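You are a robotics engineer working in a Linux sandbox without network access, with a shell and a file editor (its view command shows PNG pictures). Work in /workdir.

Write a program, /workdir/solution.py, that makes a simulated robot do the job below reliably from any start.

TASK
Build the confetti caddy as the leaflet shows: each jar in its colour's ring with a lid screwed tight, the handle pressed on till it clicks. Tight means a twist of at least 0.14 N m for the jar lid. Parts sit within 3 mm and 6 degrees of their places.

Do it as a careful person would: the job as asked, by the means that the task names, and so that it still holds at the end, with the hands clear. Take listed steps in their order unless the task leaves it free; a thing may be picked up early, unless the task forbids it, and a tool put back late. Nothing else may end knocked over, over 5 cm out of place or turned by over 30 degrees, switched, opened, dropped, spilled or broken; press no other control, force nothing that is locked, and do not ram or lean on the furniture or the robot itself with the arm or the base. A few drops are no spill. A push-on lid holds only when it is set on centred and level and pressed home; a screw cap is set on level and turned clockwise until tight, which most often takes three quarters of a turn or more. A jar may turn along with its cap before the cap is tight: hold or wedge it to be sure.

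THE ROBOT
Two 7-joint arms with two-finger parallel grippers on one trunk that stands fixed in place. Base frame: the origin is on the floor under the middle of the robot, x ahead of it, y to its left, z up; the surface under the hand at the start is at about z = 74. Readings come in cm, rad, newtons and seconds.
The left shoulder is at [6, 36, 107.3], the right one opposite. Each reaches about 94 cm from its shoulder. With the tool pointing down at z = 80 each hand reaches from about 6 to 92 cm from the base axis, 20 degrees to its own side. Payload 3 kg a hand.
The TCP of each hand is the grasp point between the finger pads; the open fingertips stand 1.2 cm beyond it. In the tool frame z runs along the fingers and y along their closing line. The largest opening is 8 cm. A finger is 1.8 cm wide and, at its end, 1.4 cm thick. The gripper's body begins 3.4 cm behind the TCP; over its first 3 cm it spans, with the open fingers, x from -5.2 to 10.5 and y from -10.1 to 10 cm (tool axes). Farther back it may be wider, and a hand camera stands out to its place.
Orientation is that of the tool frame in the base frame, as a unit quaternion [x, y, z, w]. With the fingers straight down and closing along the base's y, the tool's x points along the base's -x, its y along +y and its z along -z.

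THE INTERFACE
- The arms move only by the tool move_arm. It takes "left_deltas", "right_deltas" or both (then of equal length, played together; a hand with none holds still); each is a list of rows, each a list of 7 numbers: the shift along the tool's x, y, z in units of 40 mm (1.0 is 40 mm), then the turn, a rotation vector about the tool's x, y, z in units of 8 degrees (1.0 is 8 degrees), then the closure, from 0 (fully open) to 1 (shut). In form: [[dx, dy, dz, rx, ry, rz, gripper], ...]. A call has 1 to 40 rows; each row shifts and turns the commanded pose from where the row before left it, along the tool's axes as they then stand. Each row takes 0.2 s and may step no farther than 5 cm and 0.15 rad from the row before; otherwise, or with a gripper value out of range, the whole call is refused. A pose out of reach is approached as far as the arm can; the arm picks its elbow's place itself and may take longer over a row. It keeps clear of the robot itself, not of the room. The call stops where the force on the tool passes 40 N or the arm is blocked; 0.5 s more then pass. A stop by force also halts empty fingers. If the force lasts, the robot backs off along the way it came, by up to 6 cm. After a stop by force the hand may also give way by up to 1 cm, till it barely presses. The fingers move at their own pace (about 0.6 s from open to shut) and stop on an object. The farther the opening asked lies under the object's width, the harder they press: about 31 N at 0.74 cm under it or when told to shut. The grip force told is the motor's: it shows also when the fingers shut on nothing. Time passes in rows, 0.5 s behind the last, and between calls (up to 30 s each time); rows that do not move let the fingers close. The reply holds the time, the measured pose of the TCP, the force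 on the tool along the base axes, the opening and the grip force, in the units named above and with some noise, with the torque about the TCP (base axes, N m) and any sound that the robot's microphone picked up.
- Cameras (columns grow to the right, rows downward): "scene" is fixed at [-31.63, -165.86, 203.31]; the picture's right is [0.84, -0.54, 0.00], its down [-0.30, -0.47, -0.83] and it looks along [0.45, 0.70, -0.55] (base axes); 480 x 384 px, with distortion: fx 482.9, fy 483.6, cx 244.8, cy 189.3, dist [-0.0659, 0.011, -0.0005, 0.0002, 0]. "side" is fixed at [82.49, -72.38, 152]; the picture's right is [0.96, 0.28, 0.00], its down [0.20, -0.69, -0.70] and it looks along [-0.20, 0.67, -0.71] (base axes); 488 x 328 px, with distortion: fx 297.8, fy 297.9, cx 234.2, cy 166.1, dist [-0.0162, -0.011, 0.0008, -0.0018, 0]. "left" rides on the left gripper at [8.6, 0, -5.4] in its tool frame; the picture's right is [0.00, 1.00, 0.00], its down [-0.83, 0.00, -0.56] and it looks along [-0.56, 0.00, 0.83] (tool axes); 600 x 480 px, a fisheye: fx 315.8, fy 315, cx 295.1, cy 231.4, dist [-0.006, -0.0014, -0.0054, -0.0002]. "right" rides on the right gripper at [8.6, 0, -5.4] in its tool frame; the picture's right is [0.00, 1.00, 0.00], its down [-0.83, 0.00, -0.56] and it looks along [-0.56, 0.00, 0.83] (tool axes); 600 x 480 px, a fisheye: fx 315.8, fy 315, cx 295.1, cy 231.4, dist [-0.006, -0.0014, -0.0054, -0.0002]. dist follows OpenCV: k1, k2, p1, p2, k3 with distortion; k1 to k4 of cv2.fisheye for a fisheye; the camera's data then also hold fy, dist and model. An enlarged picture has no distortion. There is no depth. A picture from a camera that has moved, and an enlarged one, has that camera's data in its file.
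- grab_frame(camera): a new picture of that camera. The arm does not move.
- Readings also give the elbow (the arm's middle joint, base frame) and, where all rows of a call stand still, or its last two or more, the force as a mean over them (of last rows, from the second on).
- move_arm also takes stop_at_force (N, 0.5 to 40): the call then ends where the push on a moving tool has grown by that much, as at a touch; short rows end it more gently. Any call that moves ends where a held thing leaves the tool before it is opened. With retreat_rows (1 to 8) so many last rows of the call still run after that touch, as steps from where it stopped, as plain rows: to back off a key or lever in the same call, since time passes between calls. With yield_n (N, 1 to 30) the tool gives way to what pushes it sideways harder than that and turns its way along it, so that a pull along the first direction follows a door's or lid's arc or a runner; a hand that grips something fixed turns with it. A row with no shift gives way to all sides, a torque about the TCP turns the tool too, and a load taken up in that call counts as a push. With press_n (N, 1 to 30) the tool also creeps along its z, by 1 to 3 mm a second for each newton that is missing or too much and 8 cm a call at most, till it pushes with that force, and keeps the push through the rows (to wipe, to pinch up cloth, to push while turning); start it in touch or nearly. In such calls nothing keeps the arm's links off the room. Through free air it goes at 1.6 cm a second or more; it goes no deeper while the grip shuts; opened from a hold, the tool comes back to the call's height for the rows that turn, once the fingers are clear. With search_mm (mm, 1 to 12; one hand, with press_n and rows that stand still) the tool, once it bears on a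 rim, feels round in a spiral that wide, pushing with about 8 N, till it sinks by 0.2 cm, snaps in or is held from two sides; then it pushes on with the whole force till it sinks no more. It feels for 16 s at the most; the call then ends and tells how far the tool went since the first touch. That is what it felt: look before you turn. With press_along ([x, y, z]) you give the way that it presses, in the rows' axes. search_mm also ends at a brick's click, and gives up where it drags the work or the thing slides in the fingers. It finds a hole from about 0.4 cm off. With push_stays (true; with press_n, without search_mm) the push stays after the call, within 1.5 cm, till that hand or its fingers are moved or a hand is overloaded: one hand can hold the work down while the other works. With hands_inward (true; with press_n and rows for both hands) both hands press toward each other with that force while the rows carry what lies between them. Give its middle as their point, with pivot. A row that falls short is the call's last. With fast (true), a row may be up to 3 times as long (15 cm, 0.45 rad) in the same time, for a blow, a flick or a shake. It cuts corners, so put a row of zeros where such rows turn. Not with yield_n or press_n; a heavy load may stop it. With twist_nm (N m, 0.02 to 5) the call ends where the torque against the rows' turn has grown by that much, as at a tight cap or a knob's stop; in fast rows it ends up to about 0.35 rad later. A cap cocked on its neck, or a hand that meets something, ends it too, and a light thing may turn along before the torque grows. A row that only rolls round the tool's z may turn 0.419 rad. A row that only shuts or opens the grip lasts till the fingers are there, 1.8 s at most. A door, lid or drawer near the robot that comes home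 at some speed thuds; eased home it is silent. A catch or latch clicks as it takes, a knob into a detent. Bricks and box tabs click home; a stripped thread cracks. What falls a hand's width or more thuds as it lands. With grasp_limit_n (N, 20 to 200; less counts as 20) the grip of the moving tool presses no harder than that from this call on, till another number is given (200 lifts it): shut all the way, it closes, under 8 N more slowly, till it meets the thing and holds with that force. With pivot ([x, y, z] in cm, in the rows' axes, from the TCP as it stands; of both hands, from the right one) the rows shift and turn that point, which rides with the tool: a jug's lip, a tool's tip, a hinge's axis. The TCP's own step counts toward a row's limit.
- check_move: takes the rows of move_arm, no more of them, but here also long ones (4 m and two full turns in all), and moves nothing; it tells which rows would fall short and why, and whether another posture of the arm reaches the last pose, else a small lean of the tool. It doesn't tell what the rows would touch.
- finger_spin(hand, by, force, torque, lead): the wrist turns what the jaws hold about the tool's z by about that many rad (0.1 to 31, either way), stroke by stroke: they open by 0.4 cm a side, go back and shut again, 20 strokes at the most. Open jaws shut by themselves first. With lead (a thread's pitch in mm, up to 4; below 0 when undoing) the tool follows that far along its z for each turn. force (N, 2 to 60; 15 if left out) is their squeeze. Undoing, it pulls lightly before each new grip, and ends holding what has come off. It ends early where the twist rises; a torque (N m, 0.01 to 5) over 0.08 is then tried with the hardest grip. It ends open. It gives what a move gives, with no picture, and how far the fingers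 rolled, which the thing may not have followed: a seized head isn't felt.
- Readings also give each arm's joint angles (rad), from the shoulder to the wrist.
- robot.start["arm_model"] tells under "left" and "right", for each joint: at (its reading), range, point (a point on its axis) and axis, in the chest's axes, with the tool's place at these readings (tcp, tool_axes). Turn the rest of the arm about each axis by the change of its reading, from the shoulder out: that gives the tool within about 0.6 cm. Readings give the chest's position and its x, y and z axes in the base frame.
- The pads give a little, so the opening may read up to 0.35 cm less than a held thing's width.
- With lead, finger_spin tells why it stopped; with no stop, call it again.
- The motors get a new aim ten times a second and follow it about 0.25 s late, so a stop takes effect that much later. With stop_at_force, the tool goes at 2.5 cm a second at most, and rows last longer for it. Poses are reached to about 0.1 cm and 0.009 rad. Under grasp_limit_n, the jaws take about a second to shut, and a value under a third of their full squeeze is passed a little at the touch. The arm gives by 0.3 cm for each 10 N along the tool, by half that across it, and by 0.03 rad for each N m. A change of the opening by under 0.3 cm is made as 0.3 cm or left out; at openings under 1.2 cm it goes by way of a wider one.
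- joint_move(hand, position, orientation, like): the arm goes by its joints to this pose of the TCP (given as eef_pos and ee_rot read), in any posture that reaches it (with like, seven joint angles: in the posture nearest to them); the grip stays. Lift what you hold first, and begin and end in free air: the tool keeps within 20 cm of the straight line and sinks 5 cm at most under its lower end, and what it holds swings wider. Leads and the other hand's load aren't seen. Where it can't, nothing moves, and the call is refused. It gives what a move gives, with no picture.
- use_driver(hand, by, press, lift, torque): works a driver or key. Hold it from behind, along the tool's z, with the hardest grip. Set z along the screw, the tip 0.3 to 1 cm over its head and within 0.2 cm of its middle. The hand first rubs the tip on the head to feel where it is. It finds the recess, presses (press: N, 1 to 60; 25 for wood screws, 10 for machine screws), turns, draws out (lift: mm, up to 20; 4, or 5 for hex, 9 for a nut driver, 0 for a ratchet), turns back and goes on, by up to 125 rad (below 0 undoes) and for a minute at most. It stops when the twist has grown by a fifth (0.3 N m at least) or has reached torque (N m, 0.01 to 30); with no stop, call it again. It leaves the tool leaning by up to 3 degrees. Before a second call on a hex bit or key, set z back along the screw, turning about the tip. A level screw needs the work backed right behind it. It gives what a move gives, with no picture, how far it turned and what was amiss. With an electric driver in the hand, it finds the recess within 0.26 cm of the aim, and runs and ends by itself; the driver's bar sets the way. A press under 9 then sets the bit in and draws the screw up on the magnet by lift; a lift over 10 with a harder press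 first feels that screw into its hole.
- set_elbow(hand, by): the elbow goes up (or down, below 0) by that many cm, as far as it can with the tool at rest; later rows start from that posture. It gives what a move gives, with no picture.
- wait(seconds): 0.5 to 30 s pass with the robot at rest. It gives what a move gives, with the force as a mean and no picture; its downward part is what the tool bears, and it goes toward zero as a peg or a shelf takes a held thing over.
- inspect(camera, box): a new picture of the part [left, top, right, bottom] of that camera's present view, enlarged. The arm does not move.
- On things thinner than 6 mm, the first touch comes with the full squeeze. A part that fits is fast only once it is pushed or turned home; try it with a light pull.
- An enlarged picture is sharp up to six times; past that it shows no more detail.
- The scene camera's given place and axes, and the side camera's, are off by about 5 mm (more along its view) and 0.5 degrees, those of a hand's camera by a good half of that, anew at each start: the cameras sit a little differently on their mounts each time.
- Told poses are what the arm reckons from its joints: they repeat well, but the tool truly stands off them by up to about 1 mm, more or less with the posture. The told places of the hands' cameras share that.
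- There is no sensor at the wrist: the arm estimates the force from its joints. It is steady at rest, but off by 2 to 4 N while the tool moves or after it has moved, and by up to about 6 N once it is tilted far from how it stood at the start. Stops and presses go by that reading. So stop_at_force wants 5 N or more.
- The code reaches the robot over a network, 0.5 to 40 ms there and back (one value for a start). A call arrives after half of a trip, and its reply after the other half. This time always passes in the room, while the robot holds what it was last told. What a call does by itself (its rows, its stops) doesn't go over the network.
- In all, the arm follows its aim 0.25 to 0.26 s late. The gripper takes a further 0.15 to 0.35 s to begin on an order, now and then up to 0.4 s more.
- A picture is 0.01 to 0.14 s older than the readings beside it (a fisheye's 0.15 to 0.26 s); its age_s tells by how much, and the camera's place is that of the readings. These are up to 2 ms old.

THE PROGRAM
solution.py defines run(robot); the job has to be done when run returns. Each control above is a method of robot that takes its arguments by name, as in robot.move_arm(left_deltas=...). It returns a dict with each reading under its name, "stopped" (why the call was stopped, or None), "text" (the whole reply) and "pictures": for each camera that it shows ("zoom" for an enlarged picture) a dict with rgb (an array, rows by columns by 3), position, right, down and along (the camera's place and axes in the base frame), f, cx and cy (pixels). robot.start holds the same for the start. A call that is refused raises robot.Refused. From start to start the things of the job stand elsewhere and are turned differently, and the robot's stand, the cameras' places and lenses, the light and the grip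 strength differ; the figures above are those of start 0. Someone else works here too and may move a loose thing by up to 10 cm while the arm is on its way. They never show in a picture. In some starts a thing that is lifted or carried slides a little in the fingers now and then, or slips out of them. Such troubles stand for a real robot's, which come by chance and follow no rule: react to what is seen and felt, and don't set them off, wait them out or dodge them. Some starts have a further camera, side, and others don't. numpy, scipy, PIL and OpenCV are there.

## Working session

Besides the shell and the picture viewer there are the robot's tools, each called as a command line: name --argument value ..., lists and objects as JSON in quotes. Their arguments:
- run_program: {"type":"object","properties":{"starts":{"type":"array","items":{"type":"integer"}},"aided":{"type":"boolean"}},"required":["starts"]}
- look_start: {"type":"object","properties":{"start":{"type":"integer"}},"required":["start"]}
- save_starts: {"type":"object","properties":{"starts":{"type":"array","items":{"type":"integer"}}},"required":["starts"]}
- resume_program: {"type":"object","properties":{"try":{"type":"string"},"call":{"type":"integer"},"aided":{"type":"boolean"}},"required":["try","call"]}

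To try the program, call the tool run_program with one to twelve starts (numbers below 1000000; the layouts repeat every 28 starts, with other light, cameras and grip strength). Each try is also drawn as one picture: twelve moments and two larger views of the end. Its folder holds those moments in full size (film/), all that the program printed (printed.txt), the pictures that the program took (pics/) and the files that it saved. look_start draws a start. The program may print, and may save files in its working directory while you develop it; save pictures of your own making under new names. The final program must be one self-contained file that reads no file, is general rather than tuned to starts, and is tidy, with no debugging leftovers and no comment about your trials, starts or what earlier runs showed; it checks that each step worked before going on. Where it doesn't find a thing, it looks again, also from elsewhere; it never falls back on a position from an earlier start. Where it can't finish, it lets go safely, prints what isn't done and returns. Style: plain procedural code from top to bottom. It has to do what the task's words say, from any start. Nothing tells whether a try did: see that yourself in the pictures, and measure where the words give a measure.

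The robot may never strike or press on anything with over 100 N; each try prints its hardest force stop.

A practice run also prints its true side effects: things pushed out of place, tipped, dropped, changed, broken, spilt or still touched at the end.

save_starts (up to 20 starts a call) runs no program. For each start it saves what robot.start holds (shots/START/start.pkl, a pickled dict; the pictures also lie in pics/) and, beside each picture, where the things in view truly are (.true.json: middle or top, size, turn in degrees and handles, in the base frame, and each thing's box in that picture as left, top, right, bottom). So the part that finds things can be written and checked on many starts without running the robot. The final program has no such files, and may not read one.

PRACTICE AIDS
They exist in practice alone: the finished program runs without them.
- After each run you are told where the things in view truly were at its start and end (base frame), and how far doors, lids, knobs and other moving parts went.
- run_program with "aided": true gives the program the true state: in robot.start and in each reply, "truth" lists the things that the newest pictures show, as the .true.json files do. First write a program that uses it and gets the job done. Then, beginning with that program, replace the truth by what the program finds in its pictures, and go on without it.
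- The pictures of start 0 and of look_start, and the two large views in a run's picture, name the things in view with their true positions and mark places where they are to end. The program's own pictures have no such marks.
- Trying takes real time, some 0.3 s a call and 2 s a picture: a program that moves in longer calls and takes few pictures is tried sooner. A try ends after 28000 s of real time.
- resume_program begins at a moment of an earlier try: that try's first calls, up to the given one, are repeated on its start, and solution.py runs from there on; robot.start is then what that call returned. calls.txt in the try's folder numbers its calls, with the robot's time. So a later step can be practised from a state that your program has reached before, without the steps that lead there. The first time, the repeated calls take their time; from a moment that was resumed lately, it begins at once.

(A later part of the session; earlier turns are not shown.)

```bash
cd /workdir && cat src/20_find.py src/30_arms.py
```

```text
# ---------------------------------------------------------------- finding the parts

def others(*skipped):
    return [part for part in parts if not any(part is other for other in skipped)]


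def slabs(*skipped):
    """What lies flat on the table: (pose of the top's middle, half sizes)."""
    plates = [part for part in others(*skipped) if part['kind'] == 'plate']
    return [(scene[name], *SLABS[name][:2]) for name in SLABS if name in scene] + [(part['pose'], 6.25, 12.5) for part in plates]


def ground(points):
    """The height of the table, or of what lies flat on it, under some points."""
    return np.max([np.where((np.abs((points - p) @ R)[..., :2] < size).all(-1), p[2], TABLE) for (p, R), *size in slabs()], 0)


def part_in(name):
    return next((part for part in parts if part['seat'] == name), None)


def seat_for(name):
    _, place, height, depth, mark = SEATS[name]
    p, R = compose(scene['base'], (np.array([*place, height - BASE_TOP]), LEVEL))
    return dict(name=name, pose=(p, R), depth=depth, mark=mark)


def sits_in(part, name):
    p, R = compose(invert(seat_for(name)['pose']), part['pose'])
    return np.linalg.norm(p) < .45 and tilt_of((p, R)) < .1


def resting(kind, places, R):
    """The middles of a part that rests at these places in this attitude."""
    axis = R[:, 2]
    rims = np.array([(radius, height) for radius, *ends in BULK[kind] for height in ends])
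    lowest = rims @ [unit(axis[2] * axis - UP), axis]
    lowest = lowest[lowest[:, 2].argmin()]
    height = ground(places + lowest)
    if axis[2] > .99 and kind == 'pillar':
        height = height - .9 * (height > MAT_TOP + .5)
    if axis[2] > .99 and kind in TOOL_HOLES:
        height = np.minimum(height, MAT_TOP)
    return np.concatenate([places[..., :2], (height - lowest[2])[..., None]], -1)


def on_ground(kind, pose):
    """A part that was measured a little too low is raised onto what it rests on."""
    sunk = resting(kind, *pose)[2] - pose[0][2]
    return pose[0] + UP * sunk * (0 < sunk < .4), pose[1]


def lies_flat(kind, pose):
    """Whether a part lies on its side on even ground, as nearly as its pose can be measured."""
    if kind not in LYING or abs(tilt_of(pose) - np.radians(LYING[kind])) > .1:
        return False
    heights = ground(pose[0] + np.outer([-.45, .45], LENGTHS[kind] * pose[1][:, 2]))
    return heights[0] == heights[1] and abs(resting(kind, *pose)[2] - pose[0][2]) < .4


def colour_map(view):
    """For each pixel, the number of the nearest of the TINTS, counted from 1; 0 where the picture is blanked."""
    if 'colours' not in view['fields']:
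        tints = tint(np.float32(cv2.medianBlur(view['rgb'], 5))) - scene['wood'][view['hand']]
        nearest = np.argmin([((tints - np.float32(t)) ** 2).sum(2) for t in TINTS.values()], 0)
        view['fields']['colours'] = np.uint8((nearest + 1) * np.isfinite(view['smooth'][..., 0]))
    return view['fields']['colours']


def colour_share(colours, views, points):
    """The share of the views in which each point has one of these colours."""
    wanted = np.array([False] + [name in colours for name in TINTS])
    shown = np.array([sample(colour_map(view), project(view, points), 0, cv2.INTER_NEAREST) for view in views])
    return wanted[shown].sum(0) / np.maximum((shown > 0).sum(0), min(len(views), 2))


def spine(kind, pose, count=5):
    return pose[0][..., None, :] + np.linspace(-.28, .28, count)[:, None] * LENGTHS[kind] * pose[1][:, 2]


def within(part, points, margin):
    x, y, z = np.moveaxis((points - part['pose'][0]) @ part['pose'][1], -1, 0)
    return np.any([(np.hypot(x, y) < radius + margin) & (low - margin < z) & (z < high + margin)
                   for radius, low, high in BULK[part['kind']]], 0)


def unobstructed(view, kind, point, *skipped):
    """A copy of a view of something at a point, in which the parts that may stand before it are blanked."""
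    hidden, sight = np.zeros(view['smooth'].shape[:2], np.uint8), point - view['eye']
    floor = point[2] if kind in FLAT_EDGES else min(ground(point), point[2])
    for part in others(*skipped):
        p, R = part['pose']
        points = p + surface(part['kind']) @ R.T
        points = points[(points[:, 2] > floor + .15) & (unit(points - view['eye']) @ view['axes'][2] > .3)]
        if len(points) and (kind in FLAT_EDGES or np.linalg.norm((p - view['eye'])[:2]) < np.linalg.norm(sight[:2]) + 1):
            cover(hidden, view, points)
    hidden = cv2.dilate(hidden, np.ones((5, 5)))
    return dict(view, smooth=np.where(hidden[..., None], np.nan, view['smooth']), floor=floor, fields={})


def best_views(views, point, count):
    """The nearest views that show a point."""
    showing = [view for view in views if np.isfinite(sample(view['smooth'], project(view, point))).all()]
    return sorted(showing, key=lambda view: np.linalg.norm(view['eye'] - point))[:count]


def search(kind, colours, views, attitudes, share):
    """Tries a kind of part all over the work surface; gives the poses that match the pictures, the best first."""
    mat = scene['mat']
    places = mat[0] + flat_grid(0, SLABS['mat'][0] + 11, SLABS['mat'][1] + 11, .3).reshape(-1, 3) @ mat[1].T
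    middles = resting(kind, places, attitudes[0])
    before_leaflet = ((places - scene['first mat'][0]) @ scene['first mat'][1])[:, 0] < 20 + LENGTHS[kind] / 2
    free = before_leaflet & (colour_share(colours, views, middles) > share - .1)
    for part in parts:
        free[free] = ~within(part, middles[free], .2)
    places, found = places[free], []
    tiles = np.floor(places[:, :2] / 4) @ [1, 1000]
    for R in attitudes:
        middles = resting(kind, places, R)
        likely = colour_share(colours, views, spine(kind, (middles, R))).mean(1) > share
        for tile in np.unique(tiles[likely]):
            centres = middles[likely & (tiles == tile)]
            scores = sum(edge_scores(view, kind, R, centres, .15) for view in best_views(views, centres.mean(0), 4)) / 4
            found.append((np.max(scores), (centres[np.argmax(scores)], R)))
    kept = []
    for score, pose in sorted(found, key=lambda pair: -pair[0]):
        if score > .15 and sum(np.linalg.norm(pose[0] - other[0]) < 2 for other in kept) < 2:
            kept.append(pose)
    return kept


def settle(kind, colours, pose, views):
    """Fits a resting part to the pictures, a jar that may have a lid in both ways; gives the match, the kind and the pose."""
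    freedom = [.4, .4, .05, 0, 0, 0] if abs(pose[1][2, 2]) > .99 else [.5, .5, .3, .15, .15, .15]
    kinds = ('jar', 'closed jar') if 'jar' in kind and colours in lidded else (kind,)
    fits = [(kind, on_ground(kind, fit(kind, pose, views, freedom))) for kind in kinds]
    return max(((match(kind, pose, views), kind, pose) for kind, pose in fits), key=lambda found: found[0])


def count_of(kind, colours):
    """How many parts of a kind are known; a closed jar counts as a lid, too."""
    return sum(kind in part['kind'] and part['colours'] == colours or (kind, part['kind']) == ('lid', 'closed jar')
               for part in parts)


def attitudes_at(kind, degrees):
    bearings = np.radians(np.arange(0, 180 if (kind, degrees) == ('pillar', 90) else 360, 45 if kind == 'lid' else 15))
    return [tipped(np.radians(degrees), bearing) for bearing in (bearings if degrees % 180 else [0])]


def in_seat(name, views):
    """The likeliest pose of a part in a seat; a jar may lean in its ring."""
    kind, (p, _) = SEATS[name][0], seat_for(name)['pose']
    poses = [(p + 1.1 * (R[:, 2] - UP) + .023 * tilt * UP, R)
             for tilt in ((0, 10, 15) if kind == 'jar' else (0,)) for R in attitudes_at(kind, tilt)]
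    views = [dict(view, floor=ground(p)) for view in best_views(views, p, 4)]
    return max(poses, key=lambda pose: sum(edge_scores(view, kind, pose[1], pose[0][None], .15)[0] for view in views))


def plausible(kind, pose, quality):
    """Whether a part can be at a pose: not inside something else, nor where the bare room looked like it from the first."""
    points, axis = pose[0] + surface(kind) @ pose[1].T, spine(kind, pose)
    if any(within(part, axis, .3).any() for part in parts) or tilt_of(pose) > .35 and (points[:, 2] < ground(points) - .3).mean() > .25:
        return False
    views = [dict(view, floor=ground(pose[0])) for view in best_views(first_look['views'], pose[0], 4)]
    return not views or any(within(part, axis, .5).any() for part in first_look['parts']) or settle(kind, (), pose, views)[0] < .7 * quality


def find_parts(kind, colours, count, views, least):
    """Adds the parts of a kind that are not known yet. Unusual attitudes are tried only while no clear match is found."""
    rounds = {'lid': [(0, 20), (45, 70, 90)], 'handle': [(0, 87), (70, 105)], 'pillar': [(0,), (90, 75, 60)]}
    wanted, fits = lambda: count > count_of(kind, colours), []
    seats = [in_seat(name, views) for name in SEATS if SEATS[name][0] == kind != 'lid' and not part_in(name)
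             and (kind != 'jar' or part_in('well plate') and name.replace('silver', 'white').startswith(colours))]

    def take_best(least):
        for merit, quality, found, pose in sorted(fits, key=lambda one: -one[0]):
            if wanted() and merit > least and plausible(found, pose, quality):
                LOG.append((kind, merit, quality, pose))  #dbg
                parts.append(dict(kind=found, colours=colours, pose=pose, name=kind, seat=None))

    for tilts, share in itertools.product(rounds.get(kind, [(0,), (90, 78, 66, 54), (42, 30, 18)]), (.65, .4)):
        if wanted():
            poses = [pose for tilt in tilts for pose in search(kind, colours, views, attitudes_at(kind, tilt), share)[:25]]
            for pose in poses + [pose for pose in seats if colour_share(colours, views, spine(kind, pose)).max() > share - .2]:
                near = [dict(view, floor=ground(pose[0])) for view in best_views(views, pose[0], 4)]
                quality, found, pose = settle(kind, colours, pose, near)
                doubts = (share < .5) + sum(np.linalg.norm(pose[0] - place) < .7 for place in misses)
                fits.append((quality + .05 * (tilt_of(pose) < .04) - .1 * doubts, quality, found, pose))
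            take_best(.45)
    take_best(least)


def tints_at(views, points):
    return middle_value(np.vstack([tint(sample(view['smooth'], project(view, points))) for view in views]))


def find_plate(views):
    """Adds the loose well plate, found by its six rings; their colours tell which way round it lies."""
    step, (p, R) = .3, scene['mat']
    places = flat_grid(p + UP * (BASE_TOP - MAT_TOP), 27, 51, step)
    rings = np.zeros(places.shape[:2], np.float32)
    for tile in itertools.product(*([slice(i, i + 20) for i in range(0, n, 20)] for n in rings.shape)):
        centres = places[tile].reshape(-1, 3)
        for view in best_views(views, centres.mean(0), 4):
            rings[tile] += edge_scores(view, 'ring', LEVEL, centres, .15).reshape(rings[tile].shape)
    turns = turn(np.radians(np.arange(-90, 90, 2))[:, None] * UP)
    shifts = np.round(np.array(list(RINGS.values())) @ turns[:, :2, :2].transpose(0, 2, 1) / step).astype(int)
    scores = np.array([sum(np.roll(rings, -shift, (0, 1)) for shift in six) for six in shifts])
    which, *where = np.unravel_index(scores.argmax(), scores.shape)
    views = best_views(views, places[tuple(where)], 5)
    p, R = fit('plate', (places[tuple(where)], turns[which]), views, [.4, .4, .1, .005, .005, .04])
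    blue, gold = (tints_at(views, p + circle_edges(*RINGS[name], 0, 2.4)[:, :3] @ R.T)[1] for name in ('blue', 'gold'))
    LOG.append(('plate', match('plate', (p, R), views), blue, gold))  #dbg
    if match('plate', (p, R), views) > .35:
        parts.append(dict(kind='plate', colours=(), pose=(p, R if blue > gold else R * [-1, -1, 1]), name='plate', seat=None))


def label_shade(jar, views):
    """How much brighter a jar's label is than the confetti above it."""
    (p, R), shades = jar['pose'], []
    for view in best_views(views, p, 6):
        view, axis = unobstructed(view, 'jar', p, jar), R[:, 2]
        facing = unit(np.cross(axis, np.cross(view['eye'] - p, axis)))
        front = p + 1.9 * turn(np.linspace(-.7, .7, 7)[:, None] * axis) @ facing
        label, confetti = (sample(view['smooth'], project(view, front + np.linspace(*band, 9)[:, None, None] * axis))
                           for band in ((-1.5, 1.1), (1.8, 2.8)))
        shades.append(np.log(middle_value(label.sum(2)) / middle_value(confetti.sum(2))))
    return middle_value(np.concatenate(shades))


def name_jars(views):
    """Names the jars by colour. Silver and white differ in their labels, so both are named only when both are known."""
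    pale = [part for part in parts if 'jar' in part['kind'] and part['colours'] == ('white',)]
    loose = sorted((jar for jar in pale if not jar['seat']), key=lambda jar: label_shade(jar, views))
    for jar, name in zip(loose * (len(pale) == 2), [name for name in ('silver jar', 'white jar') if not part_in(name)]):
        jar['name'] = name
    for part in parts:
        if 'jar' in part['kind'] and part['colours'] != ('white',):
            part['name'] = part['colours'][0] + ' jar'
# ---------------------------------------------------------------- moving the arms

def tool_pose(hand):
    return np.array(readings[hand + '_eef_pos'], float), Rotation.from_quat(readings[hand + '_ee_rot']).as_matrix()


def pointing(yaw, tilt=0, bearing=0):
    """A tool orientation: straight down and rolled by yaw, then tilted so that the fingers point toward a bearing."""
    return tipped(-tilt, bearing) @ turn(UP * yaw) @ DOWN


def raised(pose, height):
    return pose[0] + UP * height, pose[1]


def posture(hand, p, R):
    """For tool poses: how far the arm is stretched, whether its wrist can take them, the wrist's place and the forearm's way."""
    dot = lambda a, b: (a * b).sum(-1, keepdims=True)
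    along, shoulder = R[..., 2], SHOULDERS[hand]
    outward = unit(p - 20.7 * along - shoulder)
    offset = -unit(outward - dot(outward, along) * along)
    for _ in range(8):
        wrist = p - 20.7 * along + 8.8 * offset
        stretch, way = np.linalg.norm(wrist - shoulder, axis=-1, keepdims=True), unit(wrist - shoulder)
        bend = np.arccos(np.clip((stretch ** 2 + 39.3 ** 2 - 32.7 ** 2) / (2 * stretch * 39.3), -1, 1)) + .21
        forearm = np.cos(bend) * way - np.sin(bend) * unit(UP - way[..., 2:] * way)
        offset = unit(offset - unit(forearm - dot(forearm, along) * along))
    roll = -SIDE[hand] * np.arctan2(dot(np.cross(offset, R[..., 0]), along), dot(offset, R[..., 0]))
    roll = (roll + 1.25 * np.pi) % (2 * np.pi) - np.pi
    easy = (np.abs(roll) < 2.65) & (dot(forearm, along) < .95) & (dot(offset, outward * [1, 1, 0]) < 0)
    return stretch[..., 0], easy[..., 0], wrist, forearm


def within_reach(hand, pose, limit=71.8):
    """A tool pose, shifted toward the shoulder or away from it as far as the arm's length demands."""
    p, R = pose
    while excess := (stretch := posture(hand, p, R)[0]) - np.clip(stretch, FOLDED, limit):
        p = p + (excess + .02 * np.sign(excess)) * unit((SHOULDERS[hand] - p) * [1, 1, 0])
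    return p, R


def tilt_and_yaw(hand, pose):
    """Splits an orientation into tilt and yaw; the yaw wraps round where the wrist's roll ends."""
    p, R = pose
    tilt = swing(-UP, R[:, 2])
    level = turn(-tilt) @ R
    middle = np.arctan2(*(p - SHOULDERS[hand])[1::-1]) - SIDE[hand] * np.pi / 4
    return np.append(tilt, (np.arctan2(-level[1, 0], -level[0, 0]) - middle + np.pi) % (2 * np.pi) - np.pi + middle)


def line(hand, start, end, step=4.5):
    """The poses along a straight move that starts and ends gently."""
    a, b = tilt_and_yaw(hand, start), tilt_and_yaw(hand, end)
    steps = max(np.linalg.norm(end[0] - start[0]) / step, (np.linalg.norm((b - a)[:3]) + abs((b - a)[3])) / .14)
    count = int(1.25 * steps) + 1
    shares = np.cumsum(np.minimum(np.minimum(np.arange(count) + 1, count - np.arange(count)), max(count / 5, 1)))
    between = lambda t: (start[0] + (end[0] - start[0]) * t, turn((a + (b - a) * t)[:3]) @ pointing((a + (b - a) * t)[3]))
    return [within_reach(hand, between(t)) for t in shares / shares[-1]]


def rows_for(hand, path):
    poses = [tool_pose(hand), *path]
    steps = [compose(invert(a), b) for a, b in zip(poses, poses[1:])]
    return [[*(p / 4).tolist(), *(Rotation.from_matrix(R).as_rotvec(degrees=True) / 8).tolist(), closures[hand]]
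            for p, R in steps]


def play(robot, paths, **options):
    """Takes the hands along their paths; tells why they were stopped, if they were."""
    count = max(len(path) for path in paths.values())
    rows = {hand: rows_for(hand, path + path[-1:] * (count - len(path))) for hand, path in paths.items()}
    for first in range(0, count, 40):
        readings.update(robot.move_arm(**{hand + '_deltas': rows[hand][first:first + 40] for hand in rows}, **options))
        sounds.append(str(readings.pop('heard', '')))
        log_move(paths, options)  #dbg
        if readings['stopped']:
            break
    return readings['stopped']


def move(robot, **routes):
    """Moves the hands through free air by way of the given poses."""
    paths, routes = {}, {hand: [within_reach(hand, pose) for pose in route] for hand, route in routes.items()}
    for hand, route in routes.items():
        paths[hand] = []
        for start, end in zip([tool_pose(hand), *route], route):
            paths[hand] += line(hand, start, end) + [end]
    stopped = play(robot, paths)
    for hand, route in routes.items():
        if not stopped and .3 < np.linalg.norm(route[-1][0] - tool_pose(hand)[0]) < 3:
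            stopped = play(robot, {hand: line(hand, tool_pose(hand), route[-1])})
        p, R = compose(invert(route[-1]), tool_pose(hand))
        if stopped or np.linalg.norm(p) > 1.2 or Rotation.from_matrix(R).magnitude() > .08:
            raise Trouble(f'the {hand} arm did not get to its aim: {str(stopped or "it fell short")[:90]}')


def raise_elbow(robot, hand):
    """Keeps the shoulder from drifting into a flipped posture, in which the arm cannot reach across."""
    if abs(readings[hand + '_joint angles'][2]) > .6:
        readings.update(robot.set_elbow(hand=hand, by=20))


def feel(robot, hand, end, force, step=.4):
    """Moves slowly toward a pose until the tool meets something; tells whether it did."""
    return bool(play(robot, {hand: line(hand, tool_pose(hand), end, step)}, stop_at_force=force))


def press(robot, hand, force, path=None, **options):
    """Pushes straight down with a steady force, at rest or along a path."""
    pose = tool_pose(hand)
    return play(robot, {hand: path or [pose] * 8}, press_n=force, press_along=(-pose[1][2]).tolist(), **options)


def set_grip(robot, hand, width, **options):
    closures[hand] = float(np.clip(1 - width / 8, 0, 1))
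    play(robot, {hand: [tool_pose(hand)]}, **options)
    return readings[hand + '_gripper_width']


def wide_view(robot, hand):
    return make_view(robot.grab_frame(camera=hand)['pictures'][hand], hand, readings[hand + '_gripper_width'])


def close_view(robot, hand, point, radius):
    """An enlarged picture of what lies within a radius of a point."""
    lens, (p, R) = robot.start['pictures'][hand], tool_pose(hand)
    camera = dict(eye=p + R @ CAMERA_PLACE, axes=CAMERA_AXES @ R.T, f=(lens['f'], lens['f']),
                  middle=(lens['cx'], lens['cy']), fisheye=lens['dist'].tolist())
    size = np.array(lens['rgb'].shape[1::-1])
    half = np.clip(lens['f'] * np.arctan(radius / np.linalg.norm(point - camera['eye'])), 50, size.min() / 2 - 5)
    middle = np.clip(project(camera, point), half, size - half)
    box = [int(x) for x in (*(middle - half), *(middle + half))]
    return make_view(robot.inspect(camera=hand, box=box)['pictures']['zoom'], hand, readings[hand + '_gripper_width'])
```

```bash
cd /workdir && cat src/40_plan.py src/50_survey.py
```

```text
# ---------------------------------------------------------------- keeping clear of things

def block(pose, half_x, half_y, radius, top):
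    """An obstacle: a rounded rectangle that reaches from the floor up to top."""
    return [*pose[0][:2], np.arctan2(pose[1][1, 0], pose[1][0, 0]), half_x, half_y, radius, top]


def backdrop():
    """The bins and the leaflet, which stand behind the place where the mat was first seen."""
    middles = [compose(scene['first mat'], (np.array([front + 31, (right + left) / 2, 0]), LEVEL)) for front, right, left, _ in BACKDROP]
    return [block(middle, 30, (left - right) / 2 - 1, 1, top) for middle, (_, right, left, top) in zip(middles, BACKDROP)]


def obstacles(*skipped):
    blocks = [block(scene['mat'], 200, 200, 0, TABLE), block(scene['base'], 0, 0, .7, POST_TOP), *backdrop()]
    blocks += [block(pose, half_x, half_y, .2, pose[0][2]) for pose, half_x, half_y in slabs(*skipped)]
    for part in others(*skipped):
        p, R = part['pose']
        for radius, low, high in BULK[part['kind']]:
            ends = p + np.outer([low, high], R[:, 2])
            run = (ends[1] - ends[0])[:2]
            flat = (ends.mean(0), turn(UP * np.arctan2(run[1], run[0])))
            top = ends[:, 2].max() + radius * np.hypot(*R[:2, 2])
            rounding = radius * abs(R[2, 2])
            blocks.append(block(flat, np.hypot(*run) / 2, radius - rounding, rounding + .3, top + .05))
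    return np.array(blocks, np.float32)


def distances(points, blocks):
    """How far each point is from the nearest obstacle."""
    x, y, yaw, half_x, half_y, radius, top = np.asarray(blocks, np.float32).T
    dx, dy, dz = (points[..., i, None].astype(np.float32) - c for i, c in enumerate((x, y, top)))
    signed = lambda a, b: np.hypot(np.maximum(a, 0), np.maximum(b, 0)) + np.minimum(np.maximum(a, b), 0)
    flat = signed(np.abs(dx * np.cos(yaw) + dy * np.sin(yaw)) - half_x, np.abs(dy * np.cos(yaw) - dx * np.sin(yaw)) - half_y)
    return signed(flat - radius, dz).min(-1)


@functools.cache
def hand_points(width):
    """Points on the gripper in the tool frame, and the room that each of them needs."""
    boxes = hand_boxes(width)
    fingers = np.vstack([box_points(low, high, .8) for low, high in boxes[:6]])
    body = np.vstack([*(box_points(low, high, 1.5) for low, high in boxes[6:]),
                      *(circle_edges(0, 0, z, 4.4)[:, :3] for z in (-10.5, -12.5, -14.5, -17))])
    return np.vstack([fingers, body]), np.repeat([.15, .5], [len(fingers), len(body)])


def room(hand, tool, points, needs, blocks):
    """How much more room than they need the gripper, its load and the arm have at a tool pose."""
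    _, _, wrist, forearm = posture(hand, *tool)
    arm = np.array([tool[0] - 20.7 * tool[1][:, 2], wrist, wrist - 10 * forearm, wrist - 20 * forearm])
    return min((distances(tool[0] + points @ tool[1].T, blocks) - needs).min(), distances(arm, blocks).min() - 7)


def travel(robot, hand, goal):
    """Goes up, across above everything in the way, and down to a tool pose."""
    raise_elbow(robot, hand)
    points, needs = hand_points(max(readings[hand + '_gripper_width'], 8 * (1 - closures[hand])))
    load = loads.get(hand)
    if load:
        carried = load['grasp'][0] + surface(load['kind']) @ load['grasp'][1].T
        points, needs = np.vstack([points, carried]), np.append(needs, np.full(len(carried), .5))
    blocks, start = obstacles(*loads.values()), tool_pose(hand)
    a, b = tilt_and_yaw(hand, start), tilt_and_yaw(hand, goal)
    # From one tilt to another the tool passes through upright, or the wrist might flip.
    upright = min(np.linalg.norm(tilt[:3]) for tilt in (a, b, a - b)) > .25
    between = [((start[0] + goal[0]) / 2, pointing((a[3] + b[3]) / 2))] * bool(upright)
    # A way is given by its height and by how far ahead it may pass; low and direct ways are tried first.
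    ways = itertools.product(np.arange(max(start[0][2], goal[0][2]), 125, 2), scene['base'][0][0] + np.array([60, 3, -5, -13]))
    for level, ahead in sorted(ways, key=lambda way: way[0] + .3 * sum(max(p[0] - way[1], 0) for p, _ in (start, goal))):
        across = [(np.array([min(p[0], ahead), p[1], level]), R) for p, R in (start, *between, goal)]
        if all(room(hand, pose, points, needs, blocks) > 1.2 for ends in itertools.pairwise(across) for pose in line(hand, *ends, 2)):
            route = [raised(start, level - start[0][2]), *across, raised(goal, level - goal[0][2]), goal]
            return move(robot, **{hand: [b for a, b in zip([start, *route], route) if b is goal or not np.allclose(a[0], b[0])
                                         or not np.allclose(a[1], b[1])]})
    raise Trouble(f'no free way for the {hand} hand')


def park(robot, hand):
    if np.linalg.norm(tool_pose(hand)[0] - PARKED[hand][0]) > 3:
        travel(robot, hand, PARKED[hand])


# ---------------------------------------------------------------- choosing grasps

def held_at(height, pitch, shy):
    """A part's pose in the tool frame: gripped at a height, slanted by pitch, and with the pads shy of its axis."""
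    R = turn([0, pitch, 0]) @ DOWN
    return UP * .25 - height * R[:, 2] + shy * np.sign(R[2, 0]) * R[:, 0], R


def clashes(kind, grasp, width):
    """Whether a held part would reach into the gripper."""
    boxes = hand_boxes(width + .1) + np.repeat([0, .3], [6, 5])[:, None, None] * [[-1], [1]]
    placed = (grasp[0] + surface(kind) @ grasp[1].T)[:, None]
    return ((placed > boxes[:, 0]) & (placed < boxes[:, 1])).all(2).any()


def centred(grasp):
    """A part's pose in the tool frame once the fingers have shut on it and lined it up."""
    p, R = grasp
    kept = [1, 0, 1] if abs(R[1, 2]) < .7 else [0, 1, 0]
    return p * [1, 0, 1], turn(swing(R[:, 2], unit(R[:, 2] * kept))) @ R


def grasps(kind):
    """The usual ways to hold a part: its pose in the tool frame, the width gripped, the fingers' play, the hold's drawback."""
    found = []
    for height, width, steepest, penalty in GRIPS[kind]:
        for pitch in np.radians(np.arange(-steepest, steepest + 1, 7.5)):
            # The fingertips must not reach past the underside of a lying part.
            shy = max(0, .9 * (abs(np.sin(pitch)) + abs(np.cos(pitch))) - width / 2 + .27) * (abs(pitch) > .7)
            found.append(dict(grasp=held_at(height, pitch, shy), width=width, play=PLAY, penalty=penalty + shy))
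    return [way for way in found if not clashes(kind, way['grasp'], way['width'])]


def opening(kind, pose, way):
    """How wide the fingers open to come or go; they have to pass the knob of a standing handle."""
    return max(way['width'], 3 * (kind == 'handle' and tilt_of(pose) < .5)) + way['play']


def tool_choices(pose, grasp, turns=AROUND):
    """The tool poses all round a part's axis that hold it in a given way."""
    p, R = pose
    if abs(R[2, 2]) < .995:
        R = tipped(tilt_of(pose), np.arctan2(R[1, 2], R[0, 2])) @ turn(UP * np.arctan2(R[1, 2], R[0, 2]))
    R = R @ turn(turns[:, None] * UP) @ grasp[1].T
    return p - R @ grasp[0], R


def near_blocks(blocks, point):
    return blocks[[distances(point, [b]) < 25 for b in blocks]]


def shortfalls(hand, places, Rs, blocks):
    """By how much tool poses lie beyond what an arm can do (below 0 if it can), and how awkward they are for it."""
    stretch, easy, wrist, _ = posture(hand, places, Rs)
    tilts = np.arccos(np.clip(-Rs[:, 2, 2], -1, 1))
    cramped = FOLDED + .5 - np.linalg.norm((wrist - SHOULDERS[hand])[:, :2], axis=1)
    beyond = np.max([stretch - 71.6, cramped, 5 * (tilts - 1.2), -27 - places[:, 1] * SIDE[hand], 7 - distances(wrist, blocks),
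                     np.where(easy, -1, 2)], 0)
    strain = np.maximum(0, np.maximum(stretch - 67, cramped + 4)) ** 3 / 20
    return beyond, 3 * tilts ** 2 + 3 * Rs[:, 2, 1] ** 2 + .2 * (1 + Rs[:, 0, 0]) + strain


def grasp_costs(part, pose, ways, blocks):
    """How awkward it is to hold a part at a pose: by hand, way of holding, and turn round the part's axis."""
    blocks, back = near_blocks(blocks, pose[0]), backdrop()
    costs = np.full((2, len(ways), len(AROUND)), np.inf)
    for g, way in enumerate(ways):
        places, Rs = tool_choices(pose, way['grasp'])
        points, needs = hand_points(opening(part['kind'], pose, way))
        beyond, awkward = np.swapaxes([shortfalls(hand, places, Rs, blocks) for hand in HANDS], 0, 1)
        for a in np.flatnonzero(beyond.min(0) < 0):
            placed = places[a] + points @ Rs[a].T
            if placed[:, 2].min() > TABLE and (spare := distances(placed, blocks) - needs).min() >= 0:
                cost = way['penalty'] + max(0, 2 - distances(placed, back).min()) ** 2 + 4 * max(0, .15 - spare.min())
                cost += 2 * max(0, 1 - spare[placed[:, 2] > pose[0][2] - .3].min()) ** 2
                costs[:, g, a] = np.where(beyond[:, a] < 0, cost + awkward[:, a], np.inf)
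    return costs


def tight_grasps(part, blocks):
    """Searches finely for ways to take a lying part out of a tight spot: with less play, shallow, askew, or by both ends."""
    kind, pose, blocks = part['kind'], part['pose'], near_blocks(blocks, part['pose'][0])

    def way_for(x, grip, side):
        (height, leeway, width, slant, across), (shift, pitch, roll, skew, shy) = grip, x
        p, R = held_at(height + leeway * shift, side * np.radians(90 + slant * pitch), shy * (.3 + width / 8))
        grasp = turn(UP * skew) @ (p - UP * .25) + UP * .25, turn(UP * (skew + np.radians(across))) @ R @ turn(UP * ((1 - side) * np.pi / 2 + roll))
        return dict(grasp=grasp, width=width, play=round(.7 + 2.2 * abs(skew), 1), penalty=3 + shy + abs(skew) * LENGTHS[kind])

    def badness(x, hand, grip, side):
        way = way_for(x, grip, side)
        places, Rs = tool_choices(pose, way['grasp'], AROUND[:1])
        points, needs = hand_points(opening(kind, pose, way))
        beyond, awkward = shortfalls(hand, places, Rs, blocks)
        spare = min((distances(places[0] + points @ Rs[0].T, blocks) - needs).min(), -beyond[0], .4)
        return way['penalty'] + min(awkward[0], 9) - 30 * spare + 10 * (spare < 0) + 50 * clashes(kind, centred(way['grasp']), way['width'])

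    limits, hands = [(-1, 1), (-1, 1), (-.8, .8), (-.4, .4), (0, 1)], [hand for hand in HANDS if pose[0][1] * SIDE[hand] > -8]
    improve = lambda *choice: differential_evolution(badness, limits, choice, maxiter=40, popsize=6, seed=0, polish=False).x
    return [way_for(improve(hand, grip, side), grip, side) for hand, grip, side in itertools.product(hands, TIGHT_GRIPS[kind], (-1, 1))]


def rests_for(part, lying):
    """Free places where a part can be put down to be taken up again in another way, or by the other hand."""
    kind, blocks = part['kind'], obstacles(part)
    spots = scene['base'][0] + np.array([(x, y, 0) for x in (-15.5, -11) for y in range(-24, 25, 4)]) @ scene['base'][1].T
    free = np.minimum(distances(spots * [1, 1, 0] + UP * 75.2, blocks[blocks[:, 6] > 75]), 8) - np.abs(spots[:, 1]) / 20
    chosen = []
    for spot in spots[np.argsort(-free)]:
        if len(chosen) < 4 and all(np.linalg.norm(spot - other) > 5 + 2 * len(chosen) for other in chosen):
            chosen.append(spot)
    if lying:
        attitudes = [tipped(np.radians(LYING[kind]), bearing) for bearing in np.arange(8) * np.pi / 4] if kind in LYING else []
    else:
        attitudes = [LEVEL] * (kind in ('jar', 'closed jar', 'lid', 'handle'))
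    poses = [(resting(kind, spot, R), R) for spot in chosen for R in attitudes]
    rests = [dict(pose=pose, depth=0, mark=None) for pose in poses
             if distances(pose[0] + surface(kind) @ pose[1].T, blocks[blocks[:, 6] > 75]).min() > 1]
    holes = [seat_for(name) for name in SEATS if kind == SEATS[name][0] == 'pillar' and not lying and not part_in(name)]
    return rests + holes


def stop_costs(part, stop, ways):
    """The grasp costs at a seat or a rest. The handle goes onto its post only in an upright grip, where it cannot swivel."""
    ways = [dict(way, grasp=centred(way['grasp'])) for way in ways]
    slanted = np.array([stop['mark'] == 'post' and way['grasp'][1][2, 2] > -.96 for way in ways])
    return np.where(slanted[:, None], np.inf, grasp_costs(part, stop['pose'], ways, obstacles(part)))


def plan(part, goals, daring=0):
    """The next move that brings a part toward one of its goals, by way of three rests at most. None if there is no way.

    Where it is hemmed in, the margins round its neighbours are given up step by step (daring).
    """
    ways, blocks = grasps(part['kind']), obstacles(part)
    blocks[:, 5:] -= daring * np.array([1, .3])
    over_turns = lambda costs: costs if part['kind'] == 'plate' else costs.min(2, keepdims=True)
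    starts = [part['pose']] + [(part['pose'][0], part['pose'][1] @ DOWN)] * (part['kind'] == 'pillar')
    firsts = [grasp_costs(part, pose, ways, blocks) for pose in starts]
    if goals and np.min(firsts) > 7 and .7 < tilt_of(part['pose']) < 2.4:
        ways += tight_grasps(part, blocks)
        firsts = [grasp_costs(part, pose, ways, blocks) for pose in starts]
    stops, tables, best = [], [], (np.inf,)
    for stage in range(3 if goals and np.isfinite(firsts).any() else 0):
        more = rests_for(part, lying=stage == 2) if stage else goals
        stops, tables = stops + more, tables + [stop_costs(part, stop, ways) for stop in more]
        links = np.array([[(over_turns(a) + over_turns(b)).min() + REGRASP for b in tables] for a in tables])
        onward = np.where(np.arange(len(stops)) < len(goals), 0, np.inf)
        for _ in range(3):
            onward = np.minimum(onward, (links + onward).min(1))
        for start, first in zip(starts, firsts):
            for stop, table, rest in zip(stops, tables, onward):
                total = over_turns(first) + over_turns(table) + rest
                if total.min() < best[0]:
                    best = total.min(), np.unravel_index(total.argmin(), total.shape), start, first, stop, table
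        if best[0] < REGRASP * (1 + 2 * stage):
            break
    if np.isinf(best[0]):
        return plan(part, goals, daring + .17) if goals and daring < .3 else None
    cost, (h, g, a), start, first, stop, table = best
    grasp, plate = ways[g]['grasp'], part['kind'] == 'plate'
    take = tool_choices(start, grasp)[1][a if plate else first[h, g].argmin()]
    gives = tool_choices(stop['pose'], centred(grasp))[1]
    return dict(ways[g], cost=cost + 50 * daring, hand=HANDS[h], grasp=(grasp[0], take.T @ start[1]), start=start, stop=stop,
                take=take, give=gives[a if plate else table[h, g].argmin()], arc=gives[free_arc(table[h, g])])


def free_arc(costs):
    """The longest clockwise run of turns round a part's axis that are all nearly as good as the best one."""
    free, count = costs < costs.min() + 3, len(costs)
    runs = [list(itertools.takewhile(lambda i: free[i], np.arange(first, first - count, -1) % count)) for first in range(count)]
    return max(runs, key=len)




# ---------------------------------------------------------------- looking round

def sweep(robot, middle, rows, sides, height):
    """Takes pictures with both hands at each distance ahead (rows) and to the side."""
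    views = []
    for i, side in enumerate(sides):
        for x in rows[::(-1) ** i]:
            for hand in HANDS:
                raise_elbow(robot, hand)
            move(robot, **{hand: [(np.array([x, middle + SIDE[hand] * side, height]), DOWN)] for hand in HANDS})
            views += [wide_view(robot, hand) for hand in HANDS]
    return views


def find_base(views, mat):
    yaws = np.arctan2(mat[1][1, 0], mat[1][0, 0]) + np.radians(np.arange(-30, 31, 3))
    base, _ = find_slab('base', views, mat[0], 17, 44, yaws)
    base = lock_on('base', base, best_views(views, base[0], 4), 2, .25, turn(np.arange(-.3, .31, .02)[:, None] * UP))
    return fit('base', base, best_views(views, base[0], 4), [.4, .4, .05, 0, 0, .02])


def find_work(robot, shift):
    """Finds the mat and the base, and measures the cameras' mounts by looking at the base from several sides."""
    views = sweep(robot, shift, [44, 56], [17], 105)
    mat, _ = find_slab('mat', views, np.array([65, 0]), 45, 75, np.radians(np.arange(-12, 13, 2)))
    base = find_base(views, mat)
    if match('base', base, views) < .3:
        raise Trouble('the base is not in sight')
    scene.update({'mat': mat, 'first mat': mat, 'base': base})
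    for hand in HANDS:
        park(robot, OTHER[hand])
        for yaw, tilt, back, height in (-90, 10, 2, 99), (-20, 25, 16, 95), (50, 0, 4, 99):
            yaw, tilt, bearing = np.radians([yaw * SIDE[hand], tilt, -25 * SIDE[hand]])
            pose = base[0] * [1, 1, 0] + height * UP - back * heading(yaw), pointing(yaw, tilt, bearing)
            move(robot, **{hand: [within_reach(hand, pose, 70)]})
            views += [close_view(robot, hand, base[0], 14), wide_view(robot, hand)]
    base, count = calibrate(views, calibrate(views, base)[0])
    if count < 3:
        raise Trouble("the base's holes do not show")
    mat = lock_on('mat', mat, views, 2, .25, turn(np.arange(-.06, .061, .01)[:, None] * UP))
    scene['base'], scene['first mat'] = base, fit('mat', mat, views, [1, 1, 0, 0, 0, .01])
    scene['wood'] = {hand: tints_at([view for view in views if view['hand'] == hand],
                                    base[0] + flat_grid(0, 5, 11, 1).reshape(-1, 3) @ base[1].T) for hand in HANDS}


def track_caddy(views, reach):
    """Measures anew where the base lies, or the plate on it; the seated parts go with it. Tells how well it matches."""
    plate = part_in('well plate')
    kind, pose = ('plate', plate['pose']) if plate else ('base', scene['base'])
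    views = [unobstructed(view, kind, pose[0]) for view in views]
    found = pose
    for wide, step, turns in [(reach, .3, np.arange(-12, 13) * .025)] * (reach > 2) + [(min(reach, 2), .15, np.arange(-5, 6) * .012)]:
        found = lock_on(kind, found, views, wide, step, turn(turns[:, None] * UP))
    found = fit(kind, found, views, [.2, .2, .15, 0, 0, .015], .25)
    quality = match(kind, found, views)
    note('caddy', kind=kind, before=pose, pose=found, quality=quality, seen=share_seen(kind, found, views[0]))  #dbg
    if quality > .3:
        scene['base'] = raised(found, scene['base'][0][2] - pose[0][2])
        for part in parts:
            part['pose'] = seat_for(part['seat'])['pose'] if part['seat'] else part['pose']
    return quality


def find_fixtures(views):
    """Measures anew where the caddy, the mat and the pillars' rack lie."""
    near = best_views(views, scene['base'][0], 4)
    if track_caddy(near, 2) < .55 and track_caddy(near, 11) < .3:
        raise Trouble('the caddy is not where it was')
    mat = lock_on('mat', scene['mat'], views, 11, .4, turn(np.arange(-.24, .25, .015)[:, None] * UP))
    mat = fit('mat', mat, views, [1, 1, 0, 0, 0, .02], .6)
    if 'stand' in scene:
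        scene['stand'] = compose(mat, compose(invert(scene['mat']), scene['stand']))
    scene['mat'] = mat
    yaws = np.arctan2(mat[1][1, 0], mat[1][0, 0]) + np.radians(np.arange(-6, 7, 3))
    scene['rack'], _ = find_slab('rack', views, mat[0], 14, 41, yaws)


def fit_resting(kind, start, views):
    """Fits a resting part to the pictures; one that nearly stands upright or lies flat is taken to do so exactly."""
    if kind == 'plate':
        return fit(kind, start, views, [.2, .2, .05, .005, .005, .02], .3)
    p, R = pose = fit(kind, start, views, [.15, .15, .06, .06, .06, .06], .25)
    if tilt_of(pose) < .08 and tilt_of(start) < .2:
        pose = fit(kind, (np.append(p[:2], start[0][2]), turn(swing(R[:, 2], UP)) @ R), views, [.2, .2, .04, 0, 0, 0], .2)
    elif lies_flat(kind, pose):
        R = tipped(np.radians(LYING[kind]) - tilt_of(pose), np.arctan2(R[1, 2], R[0, 2])) @ R
        pose = fit(kind, (resting(kind, p, R), R), views, [.2, .2, .04, 0, 0, .06], .2)
    return pose


def refit(part, views):
    """Measures a resting part's pose anew; tells how well it matches the pictures."""
    kind, (p, R) = part['kind'], part['pose']
    views = [unobstructed(view, kind, p, part) for view in views]
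    fits = [fit_resting(kind, start, views) for start in ((p, R), lock_on(kind, (p, R), views, .5, .1))]
    quality, pose = max(((match(kind, pose, views), pose) for pose in fits), key=lambda found: found[0])
    part['pose'] = pose = on_ground(kind, pose)
    note('refit', kind=kind, before=(p, R), pose=pose, quality=quality, seen=share_seen(kind, pose, views[-1]))  #dbg
    return quality


def check_seats(views):
    """Measures the seated parts anew. One that is off its seat counts as loose again; one that is gone is forgotten."""
    covered = ('plate', 'pillar') if part_in('well plate') else ()
    for part in [part for part in parts if part['seat'] and part['kind'] not in covered]:
        near = best_views(views, part['pose'][0], 6)
        if 'jar' in part['kind'] and not part.get('fast'):
            clear = [unobstructed(view, 'jar', part['pose'][0], part) for view in near]
            part['kind'] = settle('jar', part['colours'], part['pose'], clear)[1]
        if refit(part, near) < .2:
            parts[:] = others(part)
        elif sits_in(part, part['seat']):
            part['pose'] = seat_for(part['seat'])['pose']
        else:
            part['seat'] = None


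def survey(robot):
    """Looks over the whole work surface and finds all loose parts anew; from further places, too, if some are missing."""
    for hand in HANDS:
        park(robot, hand)
        set_grip(robot, hand, 8)
    x, y, _ = scene['base'][0]
    parts[:], views = [part for part in parts if part['seat']], []
    for ahead, sides, least in (0, [40, 17], .34), (-4, [28, 46], .29), (2, [34, 14], .23):
        views += sweep(robot, y, [max(x - 28 + ahead, 38), x - 16 + ahead, x - 4 + ahead], sides, 97)
        find_fixtures(views)
        check_seats(views)
        if not count_of('plate', ()):
            find_plate(views)
        for kind, colours, count in STOCK:
            find_parts(kind, colours, count, views, least)
        if count_of('plate', ()) and all(count_of(kind, colours) >= count for kind, colours, count in STOCK):
            if not first_look['views']:
                first_look.update(views=views, parts=[dict(part) for part in parts])
            break
    name_jars(views)
    for part, name in itertools.product(parts, SEATS):
        if part['name'] in (name, 'pillar') and SEATS[name][0] in part['kind'] and sits_in(part, name):
            part.update(seat=name, pose=seat_for(name)['pose'])
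    tools = [part['pose'][0] for part in parts if part['kind'] in TOOL_HOLES and not part['seat'] and tilt_of(part['pose']) < .2]
    if len(tools) == 2 and np.linalg.norm(tools[0] - tools[1]) < 7:
        yaw = np.arctan2(*(tools[0] - tools[1])[1::-1]) + np.pi / 2
        scene['stand'] = np.append(np.mean(tools, 0)[:2], SLABS['stand'][2]), turn(UP * yaw)
    if 'stand' in scene:
        near = best_views(views, scene['stand'][0], 6)
        stand = lock_on('stand', scene['stand'], near, 1, .15, turn(np.arange(-8, 9)[:, None] * .03 * UP))
        scene['stand'] = fit('stand', stand, near, [.2, .2, 0, 0, 0, .03])
    note('survey', scene=scene, parts=parts, mounts=mounts, views=len(views))  #dbg
```

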